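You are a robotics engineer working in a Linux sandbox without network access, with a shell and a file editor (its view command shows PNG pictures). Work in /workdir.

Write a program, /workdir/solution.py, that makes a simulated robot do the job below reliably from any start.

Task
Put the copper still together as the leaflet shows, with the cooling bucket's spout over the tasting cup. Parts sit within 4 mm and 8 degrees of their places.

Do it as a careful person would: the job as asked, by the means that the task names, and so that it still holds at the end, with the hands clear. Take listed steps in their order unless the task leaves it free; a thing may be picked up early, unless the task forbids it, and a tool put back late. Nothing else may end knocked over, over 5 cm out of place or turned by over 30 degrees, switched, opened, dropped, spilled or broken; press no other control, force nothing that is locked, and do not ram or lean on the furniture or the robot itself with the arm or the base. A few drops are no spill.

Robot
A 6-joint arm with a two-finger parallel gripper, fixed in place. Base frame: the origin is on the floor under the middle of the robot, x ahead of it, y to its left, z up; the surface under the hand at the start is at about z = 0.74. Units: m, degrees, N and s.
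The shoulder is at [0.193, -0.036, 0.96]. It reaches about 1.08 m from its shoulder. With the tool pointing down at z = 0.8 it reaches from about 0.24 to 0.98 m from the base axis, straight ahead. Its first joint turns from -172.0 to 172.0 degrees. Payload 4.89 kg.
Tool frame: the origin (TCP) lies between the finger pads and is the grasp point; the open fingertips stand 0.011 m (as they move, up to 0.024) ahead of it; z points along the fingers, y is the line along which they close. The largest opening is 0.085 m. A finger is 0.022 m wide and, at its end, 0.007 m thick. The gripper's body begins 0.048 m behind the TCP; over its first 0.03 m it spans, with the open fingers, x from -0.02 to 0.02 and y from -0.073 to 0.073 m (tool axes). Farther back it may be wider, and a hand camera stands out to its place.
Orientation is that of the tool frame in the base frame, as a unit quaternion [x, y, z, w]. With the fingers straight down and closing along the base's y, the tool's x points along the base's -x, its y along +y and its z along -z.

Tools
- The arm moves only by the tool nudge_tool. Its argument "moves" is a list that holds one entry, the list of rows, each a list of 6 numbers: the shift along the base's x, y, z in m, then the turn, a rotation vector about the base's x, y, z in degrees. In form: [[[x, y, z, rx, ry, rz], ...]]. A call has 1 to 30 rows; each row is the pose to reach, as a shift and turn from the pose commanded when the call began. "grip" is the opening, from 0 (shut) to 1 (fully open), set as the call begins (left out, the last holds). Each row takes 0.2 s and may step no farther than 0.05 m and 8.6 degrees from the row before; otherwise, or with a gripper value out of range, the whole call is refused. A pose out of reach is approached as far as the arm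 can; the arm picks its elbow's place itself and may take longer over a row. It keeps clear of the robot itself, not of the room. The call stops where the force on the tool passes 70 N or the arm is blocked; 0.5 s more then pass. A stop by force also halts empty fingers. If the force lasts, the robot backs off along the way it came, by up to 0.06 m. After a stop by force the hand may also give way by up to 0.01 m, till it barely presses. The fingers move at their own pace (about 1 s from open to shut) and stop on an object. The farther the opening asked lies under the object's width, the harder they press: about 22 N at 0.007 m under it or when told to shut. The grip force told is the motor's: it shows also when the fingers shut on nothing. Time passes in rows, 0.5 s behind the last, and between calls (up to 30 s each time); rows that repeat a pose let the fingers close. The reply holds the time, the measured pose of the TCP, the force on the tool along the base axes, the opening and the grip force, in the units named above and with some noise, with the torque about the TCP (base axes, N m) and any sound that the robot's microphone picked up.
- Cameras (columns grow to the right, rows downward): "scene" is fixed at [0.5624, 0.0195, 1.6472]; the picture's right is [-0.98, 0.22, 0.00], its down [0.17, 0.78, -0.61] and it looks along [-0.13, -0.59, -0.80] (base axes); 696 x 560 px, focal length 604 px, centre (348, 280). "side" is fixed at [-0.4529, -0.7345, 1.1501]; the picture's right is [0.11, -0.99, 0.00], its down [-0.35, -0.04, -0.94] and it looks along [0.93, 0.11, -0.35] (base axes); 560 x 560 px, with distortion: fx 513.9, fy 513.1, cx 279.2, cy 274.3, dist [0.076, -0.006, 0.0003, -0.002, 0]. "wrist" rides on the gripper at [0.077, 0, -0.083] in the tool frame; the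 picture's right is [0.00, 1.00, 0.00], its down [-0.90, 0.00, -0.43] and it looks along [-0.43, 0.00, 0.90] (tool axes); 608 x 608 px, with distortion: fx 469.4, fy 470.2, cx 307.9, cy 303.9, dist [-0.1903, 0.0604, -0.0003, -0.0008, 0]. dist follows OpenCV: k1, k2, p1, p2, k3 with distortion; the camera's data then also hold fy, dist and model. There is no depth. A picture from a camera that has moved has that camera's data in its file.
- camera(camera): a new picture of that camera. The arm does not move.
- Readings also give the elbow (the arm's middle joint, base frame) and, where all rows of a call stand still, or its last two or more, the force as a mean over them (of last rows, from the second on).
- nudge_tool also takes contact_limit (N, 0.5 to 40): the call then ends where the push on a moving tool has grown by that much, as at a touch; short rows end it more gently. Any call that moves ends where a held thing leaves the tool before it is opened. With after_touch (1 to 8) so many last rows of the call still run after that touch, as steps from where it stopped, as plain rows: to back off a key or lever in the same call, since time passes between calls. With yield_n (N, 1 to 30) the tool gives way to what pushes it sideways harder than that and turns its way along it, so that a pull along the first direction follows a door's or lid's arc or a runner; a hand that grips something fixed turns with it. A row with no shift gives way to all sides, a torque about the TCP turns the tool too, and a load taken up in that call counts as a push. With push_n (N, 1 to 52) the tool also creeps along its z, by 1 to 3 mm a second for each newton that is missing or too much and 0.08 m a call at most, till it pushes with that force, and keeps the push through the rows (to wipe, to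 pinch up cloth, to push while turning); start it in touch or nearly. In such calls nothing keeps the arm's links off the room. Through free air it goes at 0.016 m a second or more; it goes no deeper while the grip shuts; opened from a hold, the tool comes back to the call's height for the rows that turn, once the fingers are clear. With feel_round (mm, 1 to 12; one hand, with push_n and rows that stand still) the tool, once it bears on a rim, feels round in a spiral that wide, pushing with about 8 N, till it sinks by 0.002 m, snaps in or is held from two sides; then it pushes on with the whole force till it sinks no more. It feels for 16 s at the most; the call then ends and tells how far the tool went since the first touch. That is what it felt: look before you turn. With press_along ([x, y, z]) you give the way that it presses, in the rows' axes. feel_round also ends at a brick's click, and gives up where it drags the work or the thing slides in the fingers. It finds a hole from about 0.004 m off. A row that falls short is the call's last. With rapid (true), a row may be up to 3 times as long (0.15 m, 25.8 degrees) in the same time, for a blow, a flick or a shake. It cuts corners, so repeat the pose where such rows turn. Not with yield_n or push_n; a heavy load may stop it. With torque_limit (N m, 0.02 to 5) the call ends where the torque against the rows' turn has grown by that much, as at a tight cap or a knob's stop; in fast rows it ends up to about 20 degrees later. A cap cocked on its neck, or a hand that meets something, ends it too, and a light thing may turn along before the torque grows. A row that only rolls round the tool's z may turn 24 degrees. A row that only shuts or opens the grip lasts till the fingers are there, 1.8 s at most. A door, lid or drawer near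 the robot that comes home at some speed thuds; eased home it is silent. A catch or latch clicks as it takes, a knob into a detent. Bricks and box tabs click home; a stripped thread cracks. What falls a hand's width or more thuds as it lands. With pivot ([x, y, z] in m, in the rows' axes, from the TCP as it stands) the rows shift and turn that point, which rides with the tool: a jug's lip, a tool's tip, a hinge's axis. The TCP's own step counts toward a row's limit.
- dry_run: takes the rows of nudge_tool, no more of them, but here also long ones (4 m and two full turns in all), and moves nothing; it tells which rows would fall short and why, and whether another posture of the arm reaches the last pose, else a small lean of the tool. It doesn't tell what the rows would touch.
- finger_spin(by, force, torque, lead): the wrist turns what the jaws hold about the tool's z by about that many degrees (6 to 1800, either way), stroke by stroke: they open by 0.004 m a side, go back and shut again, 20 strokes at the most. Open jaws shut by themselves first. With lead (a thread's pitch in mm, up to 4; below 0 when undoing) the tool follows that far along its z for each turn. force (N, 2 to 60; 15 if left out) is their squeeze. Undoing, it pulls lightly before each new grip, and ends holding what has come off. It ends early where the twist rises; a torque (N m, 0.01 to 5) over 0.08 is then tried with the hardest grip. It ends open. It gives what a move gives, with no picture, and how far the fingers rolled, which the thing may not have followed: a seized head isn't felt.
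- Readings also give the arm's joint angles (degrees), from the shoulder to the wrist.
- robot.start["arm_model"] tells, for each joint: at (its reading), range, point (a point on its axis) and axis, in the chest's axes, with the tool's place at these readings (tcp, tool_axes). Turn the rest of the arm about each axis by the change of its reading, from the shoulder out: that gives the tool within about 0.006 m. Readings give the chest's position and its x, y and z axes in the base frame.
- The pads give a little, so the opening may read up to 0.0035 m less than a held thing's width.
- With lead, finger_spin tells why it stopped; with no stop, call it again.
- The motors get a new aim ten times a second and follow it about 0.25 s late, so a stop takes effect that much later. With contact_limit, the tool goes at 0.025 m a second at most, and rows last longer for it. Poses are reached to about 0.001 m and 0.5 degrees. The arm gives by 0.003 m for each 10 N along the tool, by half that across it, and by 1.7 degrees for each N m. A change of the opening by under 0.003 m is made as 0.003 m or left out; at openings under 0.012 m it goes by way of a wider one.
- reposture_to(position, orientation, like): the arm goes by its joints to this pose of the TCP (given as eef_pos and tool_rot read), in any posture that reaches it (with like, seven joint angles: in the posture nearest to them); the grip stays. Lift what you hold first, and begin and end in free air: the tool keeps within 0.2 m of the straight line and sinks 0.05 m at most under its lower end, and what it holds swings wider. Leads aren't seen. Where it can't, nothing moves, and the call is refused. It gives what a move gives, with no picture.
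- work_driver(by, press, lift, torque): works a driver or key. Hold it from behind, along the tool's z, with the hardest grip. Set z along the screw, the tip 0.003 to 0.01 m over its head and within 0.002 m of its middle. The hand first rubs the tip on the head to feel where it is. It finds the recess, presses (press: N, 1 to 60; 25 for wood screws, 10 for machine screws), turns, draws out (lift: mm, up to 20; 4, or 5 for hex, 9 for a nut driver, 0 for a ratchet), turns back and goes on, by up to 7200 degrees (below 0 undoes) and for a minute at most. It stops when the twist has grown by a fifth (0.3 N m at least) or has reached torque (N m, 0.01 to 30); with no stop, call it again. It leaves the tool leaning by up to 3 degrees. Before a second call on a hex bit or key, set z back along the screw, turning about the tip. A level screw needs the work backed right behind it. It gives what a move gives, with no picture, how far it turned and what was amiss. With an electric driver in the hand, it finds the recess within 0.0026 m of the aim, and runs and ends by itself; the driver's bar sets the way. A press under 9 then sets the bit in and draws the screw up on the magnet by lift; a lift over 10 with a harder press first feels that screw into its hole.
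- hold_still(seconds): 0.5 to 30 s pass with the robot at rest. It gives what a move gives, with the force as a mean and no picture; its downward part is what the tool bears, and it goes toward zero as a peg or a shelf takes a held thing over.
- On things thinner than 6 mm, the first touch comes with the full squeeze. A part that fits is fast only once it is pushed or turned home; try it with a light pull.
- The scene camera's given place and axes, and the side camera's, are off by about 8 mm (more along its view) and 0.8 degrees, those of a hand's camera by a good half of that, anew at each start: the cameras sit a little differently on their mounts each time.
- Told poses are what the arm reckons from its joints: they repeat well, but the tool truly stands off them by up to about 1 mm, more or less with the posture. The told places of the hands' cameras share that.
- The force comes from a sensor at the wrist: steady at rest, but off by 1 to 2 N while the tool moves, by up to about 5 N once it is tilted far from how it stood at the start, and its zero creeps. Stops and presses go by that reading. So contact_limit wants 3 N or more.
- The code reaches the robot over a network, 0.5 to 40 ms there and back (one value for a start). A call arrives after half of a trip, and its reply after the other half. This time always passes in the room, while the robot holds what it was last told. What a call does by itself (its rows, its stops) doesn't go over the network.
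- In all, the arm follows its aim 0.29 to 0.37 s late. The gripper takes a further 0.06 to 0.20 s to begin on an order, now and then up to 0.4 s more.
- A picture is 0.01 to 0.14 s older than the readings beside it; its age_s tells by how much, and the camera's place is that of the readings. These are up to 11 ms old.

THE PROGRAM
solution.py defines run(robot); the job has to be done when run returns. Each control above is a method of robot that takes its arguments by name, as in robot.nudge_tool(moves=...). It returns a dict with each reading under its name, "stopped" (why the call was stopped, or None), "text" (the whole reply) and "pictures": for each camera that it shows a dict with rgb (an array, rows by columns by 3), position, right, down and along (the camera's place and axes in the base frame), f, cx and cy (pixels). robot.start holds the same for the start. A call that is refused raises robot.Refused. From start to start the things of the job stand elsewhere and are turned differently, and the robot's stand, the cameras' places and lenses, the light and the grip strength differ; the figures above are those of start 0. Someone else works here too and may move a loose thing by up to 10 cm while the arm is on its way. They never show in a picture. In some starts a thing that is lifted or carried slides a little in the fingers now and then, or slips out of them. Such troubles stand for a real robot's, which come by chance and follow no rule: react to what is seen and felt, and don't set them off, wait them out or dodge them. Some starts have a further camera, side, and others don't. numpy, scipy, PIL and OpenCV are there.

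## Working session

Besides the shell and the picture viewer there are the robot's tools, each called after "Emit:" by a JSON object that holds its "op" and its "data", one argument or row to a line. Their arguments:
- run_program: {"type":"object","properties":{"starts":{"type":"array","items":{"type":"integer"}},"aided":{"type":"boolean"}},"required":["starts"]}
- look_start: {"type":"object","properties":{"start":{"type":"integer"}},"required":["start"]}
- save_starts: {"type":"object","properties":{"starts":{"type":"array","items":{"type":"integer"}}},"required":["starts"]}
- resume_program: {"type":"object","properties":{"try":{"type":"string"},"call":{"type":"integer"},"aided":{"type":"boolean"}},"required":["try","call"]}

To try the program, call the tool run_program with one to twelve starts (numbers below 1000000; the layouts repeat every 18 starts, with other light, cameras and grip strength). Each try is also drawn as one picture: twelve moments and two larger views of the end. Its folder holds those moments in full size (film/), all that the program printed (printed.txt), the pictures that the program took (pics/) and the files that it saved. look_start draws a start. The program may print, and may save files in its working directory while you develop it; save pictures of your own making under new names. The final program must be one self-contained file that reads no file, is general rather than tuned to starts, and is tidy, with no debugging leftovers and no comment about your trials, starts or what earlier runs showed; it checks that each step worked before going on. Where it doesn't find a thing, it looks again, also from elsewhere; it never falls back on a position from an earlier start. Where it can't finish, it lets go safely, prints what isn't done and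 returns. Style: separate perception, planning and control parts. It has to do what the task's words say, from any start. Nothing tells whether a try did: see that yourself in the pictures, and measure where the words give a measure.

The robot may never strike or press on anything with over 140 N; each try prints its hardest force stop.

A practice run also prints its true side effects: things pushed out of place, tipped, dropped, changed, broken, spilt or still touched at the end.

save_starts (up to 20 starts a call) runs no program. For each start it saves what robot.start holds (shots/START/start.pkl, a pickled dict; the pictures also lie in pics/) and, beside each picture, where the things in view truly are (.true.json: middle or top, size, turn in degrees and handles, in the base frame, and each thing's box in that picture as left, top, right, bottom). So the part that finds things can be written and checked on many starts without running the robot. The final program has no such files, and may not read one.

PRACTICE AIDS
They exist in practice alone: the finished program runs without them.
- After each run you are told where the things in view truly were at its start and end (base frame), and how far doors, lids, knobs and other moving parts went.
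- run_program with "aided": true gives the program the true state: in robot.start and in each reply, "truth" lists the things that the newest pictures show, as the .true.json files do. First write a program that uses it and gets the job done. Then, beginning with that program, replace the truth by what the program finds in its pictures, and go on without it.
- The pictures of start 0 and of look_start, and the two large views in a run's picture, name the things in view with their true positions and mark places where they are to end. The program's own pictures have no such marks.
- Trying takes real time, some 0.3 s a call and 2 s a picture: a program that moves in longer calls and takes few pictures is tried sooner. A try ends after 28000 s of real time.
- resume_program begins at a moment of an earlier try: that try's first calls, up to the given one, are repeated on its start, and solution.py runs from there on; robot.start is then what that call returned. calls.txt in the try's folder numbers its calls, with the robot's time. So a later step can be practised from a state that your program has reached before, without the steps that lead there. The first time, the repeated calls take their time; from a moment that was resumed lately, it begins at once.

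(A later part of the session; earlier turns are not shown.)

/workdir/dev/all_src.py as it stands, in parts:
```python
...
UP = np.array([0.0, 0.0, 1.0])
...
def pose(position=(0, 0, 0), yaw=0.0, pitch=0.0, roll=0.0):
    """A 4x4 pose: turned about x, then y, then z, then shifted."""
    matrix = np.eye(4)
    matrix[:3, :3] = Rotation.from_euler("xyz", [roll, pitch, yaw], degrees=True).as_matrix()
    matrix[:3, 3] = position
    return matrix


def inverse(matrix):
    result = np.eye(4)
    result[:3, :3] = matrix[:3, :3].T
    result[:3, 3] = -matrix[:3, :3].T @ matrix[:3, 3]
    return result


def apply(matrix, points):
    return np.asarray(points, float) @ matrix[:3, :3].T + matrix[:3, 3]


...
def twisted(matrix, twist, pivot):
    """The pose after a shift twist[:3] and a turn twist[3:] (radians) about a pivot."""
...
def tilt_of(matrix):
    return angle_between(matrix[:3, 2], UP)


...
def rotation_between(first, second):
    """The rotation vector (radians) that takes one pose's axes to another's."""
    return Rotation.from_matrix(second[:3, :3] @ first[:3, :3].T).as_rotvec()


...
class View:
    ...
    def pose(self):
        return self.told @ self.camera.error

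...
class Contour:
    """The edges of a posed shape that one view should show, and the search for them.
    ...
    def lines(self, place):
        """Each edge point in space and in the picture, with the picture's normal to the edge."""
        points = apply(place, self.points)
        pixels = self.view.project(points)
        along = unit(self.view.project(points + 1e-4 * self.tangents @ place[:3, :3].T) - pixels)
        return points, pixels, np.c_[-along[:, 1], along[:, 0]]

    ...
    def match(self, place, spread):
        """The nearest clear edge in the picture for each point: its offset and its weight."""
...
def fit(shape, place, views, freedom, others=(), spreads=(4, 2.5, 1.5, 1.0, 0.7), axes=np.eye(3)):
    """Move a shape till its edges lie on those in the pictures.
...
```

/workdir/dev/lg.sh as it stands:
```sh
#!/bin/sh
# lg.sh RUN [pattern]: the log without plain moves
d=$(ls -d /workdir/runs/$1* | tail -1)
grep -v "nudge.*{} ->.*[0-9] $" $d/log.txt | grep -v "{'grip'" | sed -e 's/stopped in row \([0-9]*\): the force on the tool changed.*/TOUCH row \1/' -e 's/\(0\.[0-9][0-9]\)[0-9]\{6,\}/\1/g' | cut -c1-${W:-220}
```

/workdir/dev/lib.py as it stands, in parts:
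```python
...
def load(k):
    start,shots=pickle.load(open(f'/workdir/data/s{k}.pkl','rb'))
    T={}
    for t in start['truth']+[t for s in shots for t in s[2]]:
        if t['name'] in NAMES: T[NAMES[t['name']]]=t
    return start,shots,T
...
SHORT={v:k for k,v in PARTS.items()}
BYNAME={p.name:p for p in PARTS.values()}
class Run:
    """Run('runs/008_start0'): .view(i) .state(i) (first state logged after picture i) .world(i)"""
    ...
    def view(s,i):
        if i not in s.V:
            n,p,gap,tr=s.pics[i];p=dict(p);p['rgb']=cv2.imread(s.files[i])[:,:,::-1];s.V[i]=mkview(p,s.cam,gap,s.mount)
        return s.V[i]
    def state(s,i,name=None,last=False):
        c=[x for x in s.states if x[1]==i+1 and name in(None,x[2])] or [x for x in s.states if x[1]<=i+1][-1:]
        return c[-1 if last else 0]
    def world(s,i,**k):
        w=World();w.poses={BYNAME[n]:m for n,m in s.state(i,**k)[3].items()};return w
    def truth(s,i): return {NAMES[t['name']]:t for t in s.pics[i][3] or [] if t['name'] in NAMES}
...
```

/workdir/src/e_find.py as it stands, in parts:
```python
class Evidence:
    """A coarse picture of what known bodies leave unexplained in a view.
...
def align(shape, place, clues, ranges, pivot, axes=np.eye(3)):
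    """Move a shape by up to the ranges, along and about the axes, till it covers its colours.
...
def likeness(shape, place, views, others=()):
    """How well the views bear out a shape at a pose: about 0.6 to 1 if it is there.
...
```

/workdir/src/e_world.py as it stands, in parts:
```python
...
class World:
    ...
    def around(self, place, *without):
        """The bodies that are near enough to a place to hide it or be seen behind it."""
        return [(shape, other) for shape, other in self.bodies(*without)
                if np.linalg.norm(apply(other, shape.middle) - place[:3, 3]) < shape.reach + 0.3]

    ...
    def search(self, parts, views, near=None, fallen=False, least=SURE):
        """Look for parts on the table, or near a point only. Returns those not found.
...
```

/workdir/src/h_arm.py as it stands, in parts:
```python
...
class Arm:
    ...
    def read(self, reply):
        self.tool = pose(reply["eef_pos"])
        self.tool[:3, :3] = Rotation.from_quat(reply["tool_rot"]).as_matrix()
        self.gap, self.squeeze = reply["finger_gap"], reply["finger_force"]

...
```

```bash
cd /workdir; W=200 sh dev/lg.sh 024_start105 | grep -v " raised \|in hand\|reach_for\|take therm" | sed -n '/fetch swan neck/,$p' | head -130
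```

```text
[279 t610 c87] fetch swan neck
[279 t610 c90] choose_hold swan neck => swan neck w11 tool (463.1,-767.9,829.0 y-139.2 t180.0) part (517.6,-720.9,752.0 y-139.2 t0.0)
[279 t610 c90] take swan neck  
[281 t618 c90]    cam 93
[281 t618 c90] follow swan neck  => True 0.91 swan nec (516.9,-721.1,752.0 y-139.3 t0.0) err[0.3, 0.3, 0.0] truth(y-139.0 t0 z[0.752, 0.833])
[284 t623 c90]    cam 94
[284 t623 c90] follow swan neck  => True 0.97 swan nec (516.9,-721.2,752.0 y-139.3 t0.0) err[0.3, 0.2, 0.0] truth(y-139.0 t0 z[0.752, 0.833])
[286 t628 c90]     nudge 15 [0.1, -0.7, -40.0, 0.1, -0.3, -0.1] {'contact_limit': 4} -> [0.4628, -0.7691, 0.8284] F [0.3, -0.2, 0.8] M [0.02, 0.03, -0.01] g 0.0227 0.0 
[288 t633 c90]     nudge 12 [0.0, 0.0, 40.0, 0.0, 0.0, 0.0] {'contact_limit': 15} -> [0.4628, -0.7687, 0.8686] F [0.4, 0.4, -1.3] M [-0.05, 0.05, -0.02] g 0.0115 22.8 
[289 t633 c90]    cam 95
[289 t633 c90] look  => hold (72.5,0.4,75.1 y-0.1 t178.6) part (516.4,-721.5,792.7 y-139.5 t1.1) err[0.0, 0.6, 1.2] truth(y-140.0 t1 z[0.792, 0.874])
[289 t633 c90] seat 
[292 t640 c91]    cam 96
[292 t640 c91] look  => hold (72.5,-0.0,75.4 y-0.0 t177.5) part (560.6,-523.3,979.7 y137.4 t1.2) err[0.9, 0.0, 0.4] truth(y137.0 t1 z[0.978, 1.061])
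[294 t642 c91]    cam 97
[294 t642 c91] look  => hold (67.1,0.0,75.5 y0.0 t177.8) part (559.9,-524.2,983.1 y137.3 t3.2) err[-1.7, 3.2, -1.2] truth(y137.0 t2 z[0.977, 1.062])
[294 t642 c91] follow still base  => True 0.93 still ba (521.2,-472.2,740.0 y136.7 t0.0) err[-0.0, 0.6, -0.0] truth(y137.0 t0 z[0.74, 0.84])
[294 t642 c91] follow dome  => False None dome (561.7,-525.7,908.2 y136.7 t0.0) err[0.7, 0.3, 0.2] truth(y104.0 t0 z[0.908, 0.984])
[294 t642 c91] follow coil  => True 0.86 coil (454.7,-427.3,844.0 y136.3 t0.0) err[0.7, -0.3, 0.6] truth(y-43.0 t0 z[0.844, 0.949])
[296 t644 c91]    cam 98
[296 t644 c92] look  => hold (68.0,0.0,75.6 y0.0 t178.1) part (560.3,-526.5,957.5 y136.8 t0.5) err[-1.2, 2.1, 0.2] truth(y137.0 t2 z[0.954, 1.041])
[296 t644 c92] follow still base  => True 0.94 still ba (521.8,-472.3,740.0 y136.6 t0.0) err[0.6, 0.5, -0.0] truth(y137.0 t0 z[0.74, 0.84])
[296 t644 c92] follow dome  => False None dome (562.1,-525.9,908.2 y136.6 t0.0) err[1.1, 0.1, 0.2] truth(y104.0 t0 z[0.908, 0.984])
[296 t644 c92] follow coil  => True 0.66 coil (455.2,-427.2,844.0 y136.3 t0.0) err[1.2, -0.2, 0.6] truth(y-43.0 t0 z[0.844, 0.949])
[298 t648 c92]     nudge 12 [-0.6, 0.3, -16.4, -0.0, 0.0, 0.1] {'contact_limit': 4} -> [0.5109, -0.4789, 1.0139] F [0.0, 0.3, -0.5] M [0.0, 0.04, -0.02] g 0.0115 23.5 
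[299 t650 c92]     nudge 15 [0.7, -0.3, -8.3, -0.0, 0.0, 0.1] {'contact_limit': 3} -> [0.5106, -0.4786, 1.0131] F [0.3, 0.2, -0.7] M [0.03, 0.07, -0.02] g 0.0115 22.3 TOUCH row 5
[300 t650 c92]    cam 99
[300 t650 c92] look  => hold (69.7,0.0,76.3 y0.2 t178.9) part (559.7,-525.3,935.3 y136.7 t1.5) err[-1.2, 1.7, -0.3] truth(y137.0 t2 z[0.935, 1.02])
[300 t650 c92] release 
[302 t654 c92] confirm swan neck
[304 t657 c92]    cam 100
[307 t667 c92]    cam 101
[307 t667 c93] follow still base  => True 0.92 still ba (521.4,-472.3,740.0 y136.9 t0.0) err[0.2, 0.5, -0.0] truth(y137.0 t0 z[0.74, 0.84])
[307 t667 c93] confirm swan neck => True swan nec (561.8,-527.2,935.0 y137.0 t0.0) err[0.8, -0.7, 0.0] truth(y137.0 t0 z[0.935, 1.016]) seat (561.2,-525.5,935.0 y137.2 t0.0)
[307 t667 c93] seat  => True
[307 t667 c93] fetch thermometer
[307 t667 c94] choose_hold thermometer => thermometer w32 tool (353.9,-739.8,777.0 y106.7 t180.0) part (353.9,-739.8,740.0 y1.7 t0.0)
[310 t677 c94]    cam 102
[310 t677 c94] follow thermometer  => True 0.79 thermome (353.6,-739.1,740.0 y1.7 t0.0) err[-0.4, 0.9, 0.1] truth(y138.0 t0 z[0.74, 0.77])
[313 t682 c94]    cam 103
[313 t682 c94] follow thermometer  => True 0.79 thermome (353.8,-739.4,740.0 y1.7 t0.0) err[-0.2, 0.6, 0.1] truth(y138.0 t0 z[0.74, 0.77])
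[315 t687 c94]     nudge 15 [0.1, 0.3, -40.3, 0.1, 0.1, 0.2] {'contact_limit': 4} -> [0.3536, -0.7391, 0.7771] F [-0.1, -0.1, 0.1] M [0.01, -0.03, -0.01] g 0.0435 0.1 
[317 t692 c94]     nudge 12 [0.0, 0.0, 40.0, 0.0, 0.0, 0.0] {'contact_limit': 15} -> [0.3536, -0.7389, 0.8168] F [0.5, 0.1, -0.8] M [-0.01, 0.04, -0.03] g 0.0315 23.1 
[318 t692 c94]    cam 104
[318 t692 c94] look  => hold (-0.4,0.3,37.4 y105.2 t179.4) part (354.0,-739.3,779.4 y1.7 t0.3) err[-0.1, -0.2, -0.4] truth(y138.0 t0 z[0.78, 0.81])
[318 t692 c94] seat 
[321 t698 c94]    cam 105
[321 t698 c95] look  => hold (-7.5,25.2,15.6 y98.0 t101.6) part (556.0,-517.6,1050.6 y30.3 t78.5) err[7.7, -6.8, -1.7] truth(y153.0 t0 z[1.042, 1.072])
[326 t711 c95]    cam 106
[326 t711 c96] look  => hold (-7.5,25.3,15.9 y101.8 t102.5) part (561.9,-527.3,1041.8 y16.5 t1.0) err[2.5, -4.4, 4.0] truth(y-167.0 t78 z[1.029, 1.077])
[326 t711 c96] follow still base  => False None still ba (521.4,-472.3,740.0 y136.9 t0.0) err[0.2, 0.5, -0.0] truth(y137.0 t0 z[0.74, 0.84])
[326 t711 c96] follow swan neck  => True 0.43 swan nec (561.7,-526.8,935.0 y136.9 t0.0) err[0.8, -0.3, 0.0] truth(y137.0 t0 z[0.935, 1.016])
[326 t711 c96] seat 
[326 t711 c96] seat  => False
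[326 t711 c96] set_down 
[326 t711 c97] choose_rest   => part (346.9,-598.6,741.1 y5.6 t51.3) tool (345.3,-594.8,771.7 y104.5 t153.8)
[330 t724 c97]    cam 107
[330 t724 c98] look  => hold (-7.7,25.7,15.6 y101.8 t102.3) part (347.2,-599.1,766.2 y5.3 t51.5) err[3.9, -9.9, 3.8] truth(y139.0 t26 z[0.754, 0.8])
[332 t728 c98]     nudge 5 [0.1, -0.3, -5.9, -0.2, 0.1, -0.1] {'contact_limit': 4} -> [0.3454, -0.594, 0.7742] F [0.3, 0.2, 0.9] M [0.07, 0.05, -0.06] g 0.0315 22.2 
[333 t730 c98]     nudge 14 [-0.3, -0.4, -7.4, 0.2, -0.2, -0.3] {'contact_limit': 3} -> [0.3453, -0.5941, 0.7739] F [0.4, 0.3, 1.8] M [0.06, 0.05, -0.07] g 0.0315 22.1 TOUCH row 5
[333 t730 c98] release 
[339 t745 c98]    cam 108
[342 t754 c98]    cam 109
[342 t754 c99] examine thermometer  => False 0.03 thermome (346.0,-604.5,747.5 y3.9 t28.9) err[-1.3, -12.3, 14.1] truth(y159.0 t52 z[0.724, 0.777])
[342 t754 c99] relocate thermometer
[342 t754 c99] find thermometer 
[345 t764 c99]    cam 110
[348 t773 c99]    cam 111
[351 t783 c100]    cam 112
[351 t783 c109] pick_out thermometer    => 0.66 (351.3,-614.1,741.1 y-67.7 t51.3)
[355 t809 c109]    cam 113
[358 t818 c109]    cam 114
[361 t827 c109]    cam 115
[361 t827 c111] examine thermometer  => True 0.66 thermome (351.5,-614.2,741.1 y-66.2 t51.3) err[0.2, 4.8, 5.9] truth(y159.0 t52 z[0.724, 0.777])
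[361 t827 c111] find thermometer  => thermome (351.5,-614.2,741.1 y-66.2 t51.3) err[0.2, 4.8, 5.9] truth(y159.0 t52 z[0.724, 0.777])
[361 t827 c111] fetch thermometer
[361 t827 c111] choose_hold thermometer => thermometer w32 tool (351.1,-593.4,772.5 y-89.2 t158.7) part (351.5,-614.2,741.1 y-66.2 t51.3)
[366 t850 c112]    cam 116
[366 t850 c112] follow thermometer  => True 0.74 thermome (351.8,-614.7,741.1 y-64.9 t51.3) err[0.1, 4.3, 5.9] truth(y159.0 t52 z[0.724, 0.777])
[369 t854 c112]    cam 117
[369 t854 c112] follow thermometer  => True 0.59 thermome (351.5,-614.5,741.1 y-65.7 t51.3) err[0.0, 4.5, 5.9] truth(y159.0 t52 z[0.724, 0.777])
[371 t859 c112]     nudge 15 [0.1, -14.6, -37.7, -0.2, -0.2, 0.1] {'contact_limit': 4} -> [0.3506, -0.5939, 0.7719] F [0.2, 0.5, 1.2] M [0.0, 0.03, -0.03] g 0.0445 0.2 
[373 t864 c112]     nudge 12 [0.0, 0.0, 40.0, 0.0, 0.0, 0.0] {'contact_limit': 15} -> [0.3507, -0.5934, 0.8116] F [0.1, 0.7, -0.2] M [-0.08, -0.01, -0.05] g 0.0312 23.2 
[374 t864 c112]    cam 118
[374 t864 c112] look  => hold (11.4,-2.8,35.6 y-15.1 t149.7) part (351.3,-614.2,780.2 y-65.5 t51.6) err[-0.1, 3.9, 4.8] truth(y159.0 t52 z[0.763, 0.817])
[374 t864 c112] seat 
[378 t876 c113]    cam 119
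[378 t876 c113] look  => hold (18.8,-3.2,25.5 y-15.9 t144.8) part (565.6,-529.0,1050.2 y152.2 t5.1) err[7.4, -4.1, 8.9] truth(y13.0 t0 z[1.042, 1.072])
[380 t879 c113]    cam 120
[380 t879 c114] look  => hold (20.7,-3.3,25.7 y-13.9 t143.9) part (564.1,-525.8,1042.0 y151.7 t3.1) err[7.6, -4.0, 8.5] truth(y13.0 t5 z[1.032, 1.065])
[380 t879 c114] follow still base  => False None still ba (521.4,-472.3,740.0 y136.9 t0.0) err[0.2, 0.5, -0.0] truth(y137.0 t0 z[0.74, 0.84])
[380 t879 c114] follow swan neck  => True 0.41 swan nec (562.0,-527.0,935.0 y136.9 t0.0) err[1.1, -0.5, 0.0] truth(y137.0 t0 z[0.935, 1.016])
[382 t881 c114]    cam 121
[382 t881 c115] look  => hold (22.9,-4.0,25.7 y-13.6 t142.2) part (562.2,-527.2,1019.7 y151.7 t1.6) err[9.6, -4.7, 8.1] truth(y13.0 t6 z[1.01, 1.044])
[382 t881 c115] follow still base  => False None still ba (521.4,-472.3,740.0 y136.9 t0.0) err[0.2, 0.5, -0.0] truth(y137.0 t0 z[0.74, 0.84])
[382 t881 c115] follow swan neck  => True 0.53 swan nec (561.7,-526.8,935.0 y136.9 t0.0) err[0.8, -0.4, 0.0] truth(y137.0 t0 z[0.935, 1.016])
[384 t885 c115]     nudge 17 [-0.1, 0.0, -23.4, 0.1, 0.3, -0.1] {'contact_limit': 4} -> [0.543, -0.5115, 1.0455] F [0.7, -0.6, 1.1] M [0.12, 0.13, -0.11] g 0.0312 23.5 TOUCH row 4
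[385 t885 c115]    cam 122
[385 t885 c116] look  => hold (51.9,-10.1,26.5 y-13.9 t133.9) part (580.7,-542.8,1012.1 y151.6 t7.8) err[30.2, -23.8, 1.0] truth(y13.0 t8 z[1.009, 1.045])
[386 t887 c116] seat 
[388 t890 c116]    cam 123
[388 t890 c117] look  => hold (51.9,-10.1,26.5 y-13.9 t133.9) part (561.3,-527.1,1042.2 y151.5 t0.1) err[29.3, -22.1, 5.3] truth(y14.0 t16 z[1.032, 1.072])
[390 t892 c117]    cam 124
[390 t892 c118] look  => hold (51.9,-10.1,26.5 y-13.9 t133.9) part (561.4,-525.8,1041.9 y152.0 t0.1) err[29.4, -21.8, 5.1] truth(y14.0 t16 z[1.031, 1.072])
[390 t892 c118] follow still base  => False None still ba (521.4,-472.3,740.0 y136.9 t0.0) err[0.2, 0.5, -0.0] truth(y137.0 t0 z[0.74, 0.84])
[390 t892 c118] follow swan neck  => True 0.59 swan nec (561.6,-526.7,935.0 y136.9 t0.0) err[0.7, -0.3, 0.0] truth(y137.0 t0 z[0.935, 1.016])
[392 t894 c118]    cam 125
[392 t894 c119] look  => hold (66.0,-13.3,24.0 y-20.1 t130.0) part (568.5,-534.9,1018.1 y151.9 t6.5) err[40.1, -31.4, 3.9] truth(y14.0 t16 z[1.01, 1.05])
[392 t894 c119] follow still base  => False None still ba (521.4,-472.3,740.0 y136.9 t0.0) err[0.2, 0.5, -0.0] truth(y137.0 t0 z[0.74, 0.84])
[392 t894 c119] follow swan neck  => True 0.55 swan nec (562.1,-527.1,935.0 y136.9 t0.0) err[1.1, -0.7, 0.0] truth(y137.0 t0 z[0.935, 1.016])
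[394 t899 c119]     nudge 14 [0.6, -0.3, -19.3, -0.4, 0.1, -0.1] {'contact_limit': 4} -> [0.5079, -0.4828, 1.0307] F [1.1, -1.5, 0.2] M [0.13, 0.12, -0.13] g 0.0312 22.7 TOUCH row 9
[395 t899 c119]    cam 126
[395 t899 c120] look  => hold (79.3,-15.9,20.1 y-19.5 t127.6) part (570.6,-533.0,1007.1 y152.1 t2.9) err[50.1, -40.1, 7.6] truth(y14.0 t20 z[0.994, 1.037])
[396 t902 c120] seat 
[399 t909 c120]    cam 127
[399 t909 c121] look  => hold (73.6,-16.3,23.9 y-18.2 t130.2) part (559.6,-522.7,1061.5 y107.1 t2.6) err[4.5, -57.6, 10.0] truth(y-30.0 t22 z[1.045, 1.09])
[401 t911 c121]    cam 128
[401 t911 c122] look  => hold (73.0,-15.7,23.5 y-19.8 t129.7) part (560.8,-525.6,1042.3 y106.6 t1.3) err[4.4, -57.7, 6.6] truth(y-31.0 t20 z[1.029, 1.073])
[401 t911 c122] follow still base  => False None still ba (521.4,-472.3,740.0 y136.9 t0.0) err[0.2, 0.5, -0.0] truth(y137.0 t0 z[0.74, 0.84])
[401 t911 c122] follow swan neck  => False 0.15 swan nec (562.1,-527.1,935.0 y136.9 t0.0) err[0.2, -1.6, -1.0] truth(y134.0 t13 z[0.934, 1.018])
[403 t913 c122]    cam 129
[403 t913 c123] look  => hold (73.7,-16.5,23.9 y-18.5 t130.2) part (561.9,-528.4,1020.5 y106.6 t1.3) err[3.4, -58.2, 7.8] truth(y-31.0 t20 z[1.006, 1.05])
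[403 t913 c123] follow still base  => False None still ba (521.4,-472.3,740.0 y136.9 t0.0) err[0.2, 0.5, -0.0] truth(y137.0 t0 z[0.74, 0.84])
[403 t913 c123] follow swan neck  => False 0.17 swan nec (562.1,-527.1,935.0 y136.9 t0.0) err[0.2, -1.6, -1.0] truth(y134.0 t13 z[0.934, 1.018])
[405 t919 c123]     nudge 14 [0.4, 0.2, -19.1, 0.0, 0.1, -0.0] {'contact_limit': 4} -> [0.5572, -0.4529, 1.0203] F [-0.4, 0.6, 1.1] M [0.13, -0.06, -0.04] g 0.0312 23.1 
[406 t922 c123]     nudge 14 [-0.8, 0.4, -7.4, -0.0, 0.0, -0.0] {'contact_limit': 3} -> [0.5562, -0.4521, 1.0137] F [-0.1, 0.6, 1.3] M [0.16, -0.02, -0.06] g 0.0312 22.9 
[407 t922 c123]    cam 130
[407 t922 c123] look  => hold (73.2,-16.3,23.6 y-19.8 t129.9) part (561.2,-527.2,989.8 y106.6 t1.1) err[3.6, -58.3, 7.1] truth(y-31.0 t20 z[0.976, 1.02])
[407 t922 c123] release 
[409 t927 c123] confirm thermometer
```

```bash
cd /workdir && cat dev/show.py dev/hand.py; grep -A1 "cam \(104\|105\|106\|118\|119\|120\|121\|122\|97\|98\)$" runs/024_start105/log.txt | grep -v "^--" | paste - - ; python3 dev/show.py 024_start105 97 104 105 118 119 121
```

```text
exec(open('/workdir/dev/lib.py').read())
r=Run(sys.argv[1]);I=list(map(int,sys.argv[2:]));n=min(3,len(I)) if len(I)!=4 else 2
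grid([r.show(i,608 if len(I)<5 else 500,last=True) for i in I],n,'/workdir/dev/o.png')
# hand.py RUN i..: close-ups of the load with the fitted outline
exec(open('/workdir/dev/lib.py').read())
r=Run(sys.argv[1]);ims=[]
for i in map(int,sys.argv[2:]):
    st=r.state(i,name='look');v=r.view(i);b=[(BYNAME[st[4][0]].shape,v.tool@inverse(st[4][1]))]
    im=overlay(v,b,out=440);cv2.putText(im,str(i),(4,16),0,0.6,(255,255,255),2);ims.append(im)
grid(ims,3,'/workdir/dev/o.png')
[294 t642 c91]    cam 97	[294 t642 c91] in hand 0.76
[296 t644 c91]    cam 98	[296 t644 c92] in hand 0.77
[318 t692 c94]    cam 104	[318 t692 c94] in hand 0.72
[321 t698 c94]    cam 105	[321 t698 c95] in hand 0.35
[326 t711 c95]    cam 106	[326 t711 c96] in hand 0.42
[374 t864 c112]    cam 118	[374 t864 c112] in hand 0.48
[378 t876 c113]    cam 119	[378 t876 c113] in hand 0.32
[380 t879 c113]    cam 120	[380 t879 c114] in hand 0.30
[382 t881 c114]    cam 121	[382 t881 c115] in hand 0.32
[385 t885 c115]    cam 122	[385 t885 c116] in hand 0.32
```

View /workdir/dev/o.png

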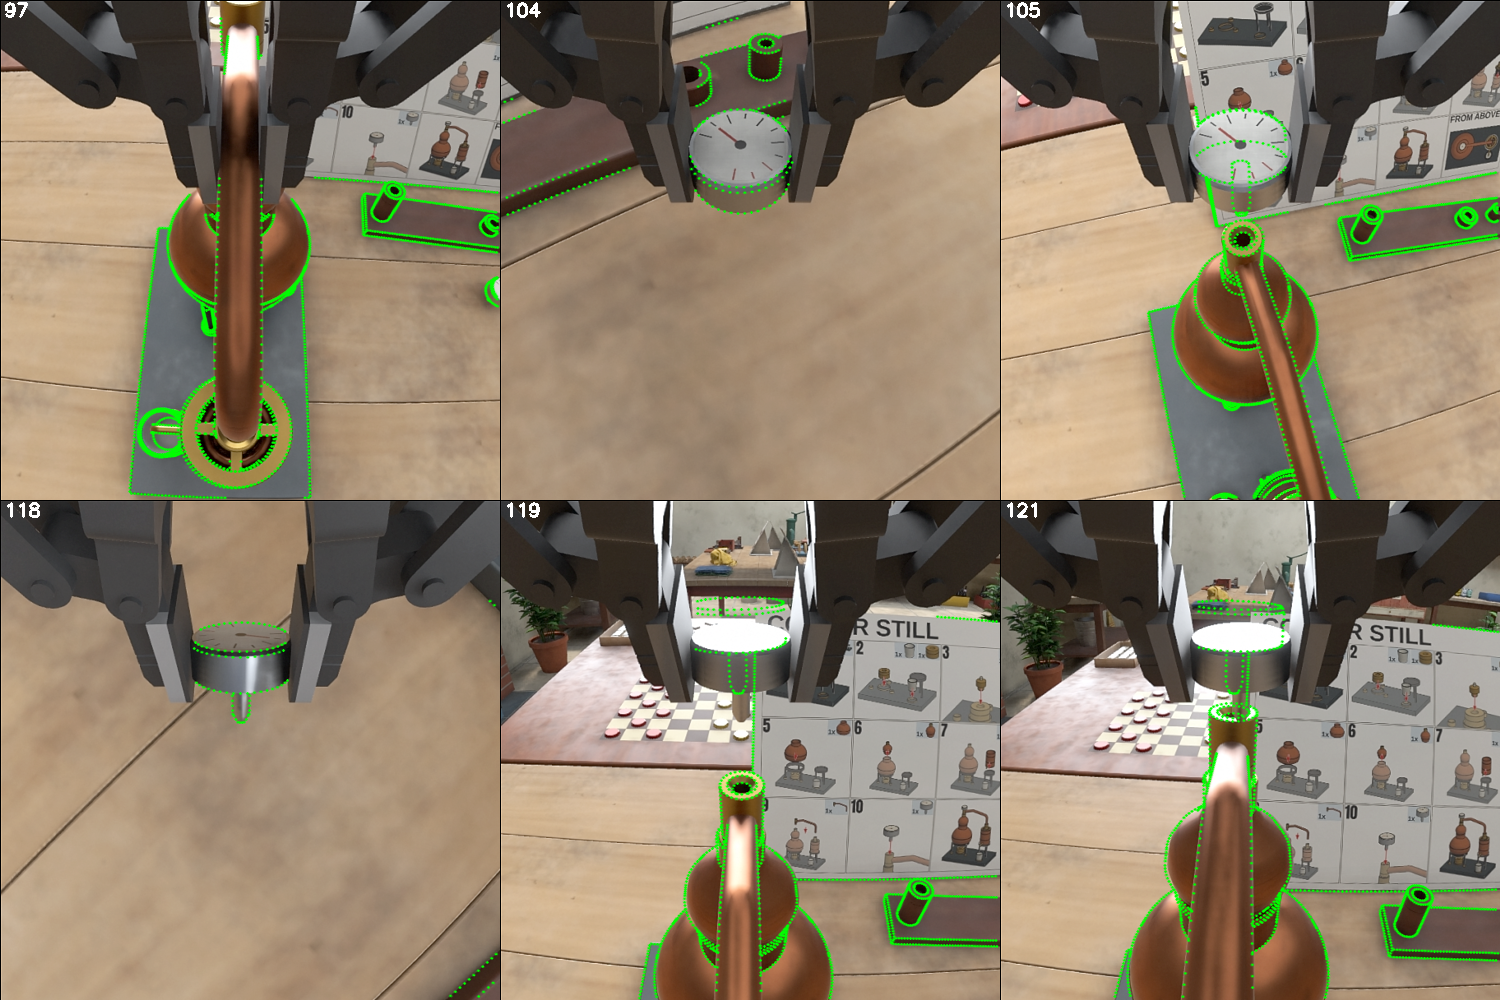

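```bash
cd /workdir && cat > dev/hb.py <<'EOF'
# in-hand benchmark: sequences(run) -> [(part, hold0, width, [(pic index, view, others, truth)])]
exec(open('/workdir/dev/lib.py').read())
import re
RUNS=sorted(d for d in glob.glob('/workdir/runs/0*') if os.path.basename(d)[:3]>='017' and os.path.exists(d+'/dbg.pkl'))
def terr(part,place,t):
    c=apply(place,part.shape.cloud);loc=apply(pose(yaw=-t['yaw']),c)
    mid=apply(pose(yaw=t['yaw']),(loc.min(0)+loc.max(0))/2)
    if not part.period: mid=(c.min(0)+c.max(0))/2
    return (mid-t['centre'])*1000
def sequences(d):
    R=Run(d);L=open(d+'/log.txt').read().split('\n');out=[];cur=None;lastpos=None;cam=None;grasp=None;tab=None
    for l in L:
        m=re.search(r"-> (\[[^\]]*\]) F",l)
        if m:
            if "{'contact_limit': 15}" in l: grasp=lastpos;tab=cam;cur=None
            lastpos=np.array(eval(m.group(1)))
        m=re.search(r"   cam (\d+)",l)
        if m: cam=int(m.group(1))
        if 'look  => hold' in l:
            st=R.state(cam,name='look');part=BYNAME[st[4][0]];v=R.view(cam);w=R.world(cam,name='look')
            if cur is None:
                P=[x for x in R.states if x[1]==tab+1 and part.name in x[3]][-1][3][part.name]
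                tool=v.tool.copy();tool[:3,3]=grasp
                t0=R.truth(tab).get(SHORT[part])
                cur=(part,inverse(P)@tool,terr(part,P,t0) if t0 else np.zeros(3),[]);out.append(cur)
            cur[3].append((cam,v,w.around(v.tool),R.truth(cam).get(SHORT[part]),st[4][1]))
    return out
EOF
cat > dev/hb0.py <<'EOF'
exec(open('/workdir/dev/hb.py').read())
rows=[]
for d in RUNS:
    for part,h0,e0,S in sequences(d):
        for k,(i,v,oth,t,h) in enumerate(S):
            if t is None: continue
            c=apply(inverse(v.tool),t['centre'])*1000
            rows.append((os.path.basename(d),SHORT[part],i,k,t['tilt'],c,v.tool[:3,:3].T@terr(part,v.tool@inverse(h),t),v.tool[:3,:3].T@terr(part,v.tool@inverse(h0),t),tilt_of(v.tool@inverse(h)),tilt_of(v.tool@inverse(h0))))
pickle.dump(rows,open('/workdir/data/hb0.pkl','wb'));print(len(rows))
EOF
time python3 dev/hb0.py; python3 - <<'EOF'
import pickle,numpy as np
np.set_printoptions(suppress=True,linewidth=200)
rows=pickle.load(open('/workdir/data/hb0.pkl','rb'))
for p in 'burner cup wick trivet boiler dome bucket coil pipe thermometer'.split():
    R=[r for r in rows if r[1]==p and r[4]<8 and r[8]<8]
    E=np.array([r[6] for r in R]);E0=np.array([r[7] for r in R if r[3]==0]);E1=np.array([r[6] for r in R if r[3]==0])
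    f=lambda E:f'{np.round(np.median(E,0),1)} mad{np.round(1.48*np.median(np.abs(E-np.median(E,0)),0),1)} p95{np.round(np.percentile(np.abs(E-np.median(E,0)),95,axis=0),1)}'
    print(p,len(R),'all',f(E),'\n      first fit',f(E1),' grasp prior',f(E0))
EOF
```

```text
2329
burner 294 all [-0.   0.5 -0.7] mad[0.8 0.8 0.9] p95[1.5 1.3 1.3] 
      first fit [ 0.2  0.3 -0.4] mad[0.8 0.7 0.7] p95[1.2 1.2 1.2]  grasp prior [ 0.   0.1 -0.1] mad[0.8 0.6 0.5] p95[1.9 1.1 1.6]
cup 229 all [ 0.6  0.3 -0.9] mad[0.7 0.6 0.7] p95[1.6 1.3 1.8] 
      first fit [ 0.5  0.2 -0.4] mad[0.7 0.6 0.9] p95[1.4 1.3 1.8]  grasp prior [ 0.3  0.1 -0.5] mad[0.7 0.5 0.4] p95[1.4 1.1 0.7]
wick 251 all [ 0.2  0.3 -0.1] mad[0.5 0.8 0.5] p95[1.3 1.4 1. ] 
      first fit [0.2 0.5 0. ] mad[0.4 0.8 0.5] p95[0.8 1.5 0.9]  grasp prior [-0.2  0.3  0.1] mad[0.9 0.6 0.6] p95[1.4 1.2 3.6]
trivet 221 all [-0.3  0.2  0.1] mad[0.6 0.8 0.5] p95[1.4 1.4 0.9] 
      first fit [-0.2  0.2  0.1] mad[0.7 0.7 0.4] p95[1.4 1.5 0.6]  grasp prior [-0.2 -0.5 -0.3] mad[0.9 1.  0.5] p95[1.2 2.2 0.9]
boiler 216 all [ 0.   0.1 -0.3] mad[0.7 0.6 0.4] p95[1.1 1.2 0.8] 
      first fit [ 0.1  0.  -0.1] mad[0.7 0.8 0.4] p95[1.1 1.2 1. ]  grasp prior [ 0.1 -0.2 -0.2] mad[0.6 0.6 0.4] p95[1.5 1.2 0.7]
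dome 211 all [ 0.1  0.1 -0.4] mad[0.6 0.6 0.6] p95[1.2 1.  1.1] 
      first fit [-0.   0.1 -0.4] mad[0.6 0.6 0.5] p95[1.1 1.2 1. ]  grasp prior [-0.2 -0.1  0.1] mad[0.8 0.5 0.4] p95[1.9 0.8 0.6]
bucket 213 all [-0.1  0.3 -0.3] mad[0.8 0.7 0.9] p95[1.7 1.5 1.6] 
      first fit [-0.1  0.1 -0.5] mad[0.8 0.7 0.8] p95[1.3 1.7 1.3]  grasp prior [-0.1 -0.1 -0.1] mad[0.6 0.7 0.4] p95[1.5 1.5 0.8]
coil 209 all [0.7 0.2 0.3] mad[0.7 0.6 0.5] p95[1.3 1.3 1. ] 
      first fit [0.3 0.2 0.3] mad[0.5 0.6 0.5] p95[1.1 1.2 1. ]  grasp prior [ 0.1  0.1 -0. ] mad[0.7 0.5 0.4] p95[1.6 1.1 0.7]
pipe 218 all [0.4 0.1 0.6] mad[1.1 0.9 1.2] p95[3.2 1.7 3.1] 
      first fit [ 0.6 -0.1  0.8] mad[0.6 0.9 0.8] p95[1.5 1.5 2.1]  grasp prior [ 0.5 -0.3  0.3] mad[1.1 0.7 0.4] p95[1.5 1.6 0.8]
thermometer 205 all [ 0.   0.3 -0.5] mad[0.7 0.6 0.4] p95[1.2 1.3 1.7] 
      first fit [ 0.   0.2 -0.2] mad[0.5 0.6 0.3] p95[1.2 1.2 0.7]  grasp prior [ 0.1  0.1 -0.1] mad[0.6 0.5 0.3] p95[1.1 0.9 0.6]
real	1m11.219s
user	1m5.841s
sys	0m2.732s
```

```bash
cd /workdir && cat > dev/hb1.py <<'EOF'
# replay with all options recorded; the chain follows the truth-best option
exec(open('/workdir/dev/hb.py').read())
def lead(shape,rival,place,view,others):
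    S=[]
    for this,other in ((rival,place),(place,rival)):
        c=Contour(view,shape,this,others)
        if len(c)<5: S.append(np.zeros(0));continue
        _,px,n=c.lines(this)
        S.append(c.match(this,1.0)[3][np.abs(np.sum((c.lines(other)[1]-px)*n,axis=1))>1.5])
    return [(s.sum(),len(s)) for s in S]
def edges(shape,place,view,others):
    c=Contour(view,shape,place,others)
    return c.match(place,1.0)[3].mean() if len(c)>5 else 0
rows=[]
for d in RUNS[int(sys.argv[1])::2]:
    for part,h,e0,S in sequences(d):
        sh=part.shape
        for k,(i,v,oth,t,hlog) in enumerate(S):
            if t is None: continue
            place=v.tool@inverse(h)
            if len(Contour(v,sh,place,oth))<0.5*len(Contour(v,sh,place)): continue
            axes,fr=v.tool[:3,:3],np.array([0.01,0.003,0.01,0.05,0.2,0.05])
            O=[place,fit(sh,place,[v],fr,oth,(2,1.2,0.8),axes),fit(sh,place,[v],fr,oth,(8,5,3,2,1.2,0.8),axes)]
            Lk=[likeness(sh,o,[v],oth) or 0 for o in O]
            if max(Lk)<0.55:
                slid=align(sh,place,[Evidence(v,oth)],np.array([0.015,0,0.015,0,0.8,0]),apply(inverse(place),v.tool[:3,3]),axes)
                O.append(fit(sh,slid,[v],fr,oth,(8,5,3,2,1.2,0.8),axes));Lk.append(likeness(sh,O[-1],[v],oth) or 0)
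            if max(Lk)<0.4:
                pinch=apply(v.tool,0.012*UP)
                for a in np.linspace(-0.9,0.9,10):
                    O.append(fit(sh,twisted(place,np.r_[0,0,0,a*axes[:,1]],pinch),[v],fr,oth,(8,5,3,2,1.2,0.8),axes));Lk.append(likeness(sh,O[-1],[v],oth) or 0)
            E=[np.linalg.norm(terr(part,o,t)-e0)+0.5*max(abs(tilt_of(o)-t['tilt'])-1,0) for o in O]
            rows.append(dict(run=os.path.basename(d),part=SHORT[part],i=i,k=k,tilt=t['tilt'],E=E,L=Lk,G=[edges(sh,o,v,oth) for o in O],lead=[lead(sh,o,O[1],v,oth) for o in O],
                 move=[(np.linalg.norm(apply(o,sh.middle)-apply(place,sh.middle))*1000,np.degrees(np.linalg.norm(rotation_between(o,place)))) for o in O]))
            b=int(np.argmin(np.array(E)+np.r_[0.5,0,np.full(len(O)-2,1.0)])) if t['tilt']<10 else int(np.argmax(np.array(Lk)-np.r_[1,0,np.full(len(O)-2,0.1)]))
            h=inverse(O[b])@v.tool
    pickle.dump(rows,open(f'/workdir/data/hb1_{sys.argv[1]}.pkl','wb'))
EOF
(timeout 570 python3 dev/hb1.py 0 & timeout 570 python3 dev/hb1.py 1 ; wait); ls -la data/hb1*
```

```text
-rw-r--r-- 1 agent agent 617369 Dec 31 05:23 data/hb1_0.pkl
-rw-r--r-- 1 agent agent 637267 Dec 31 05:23 data/hb1_1.pkl
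```

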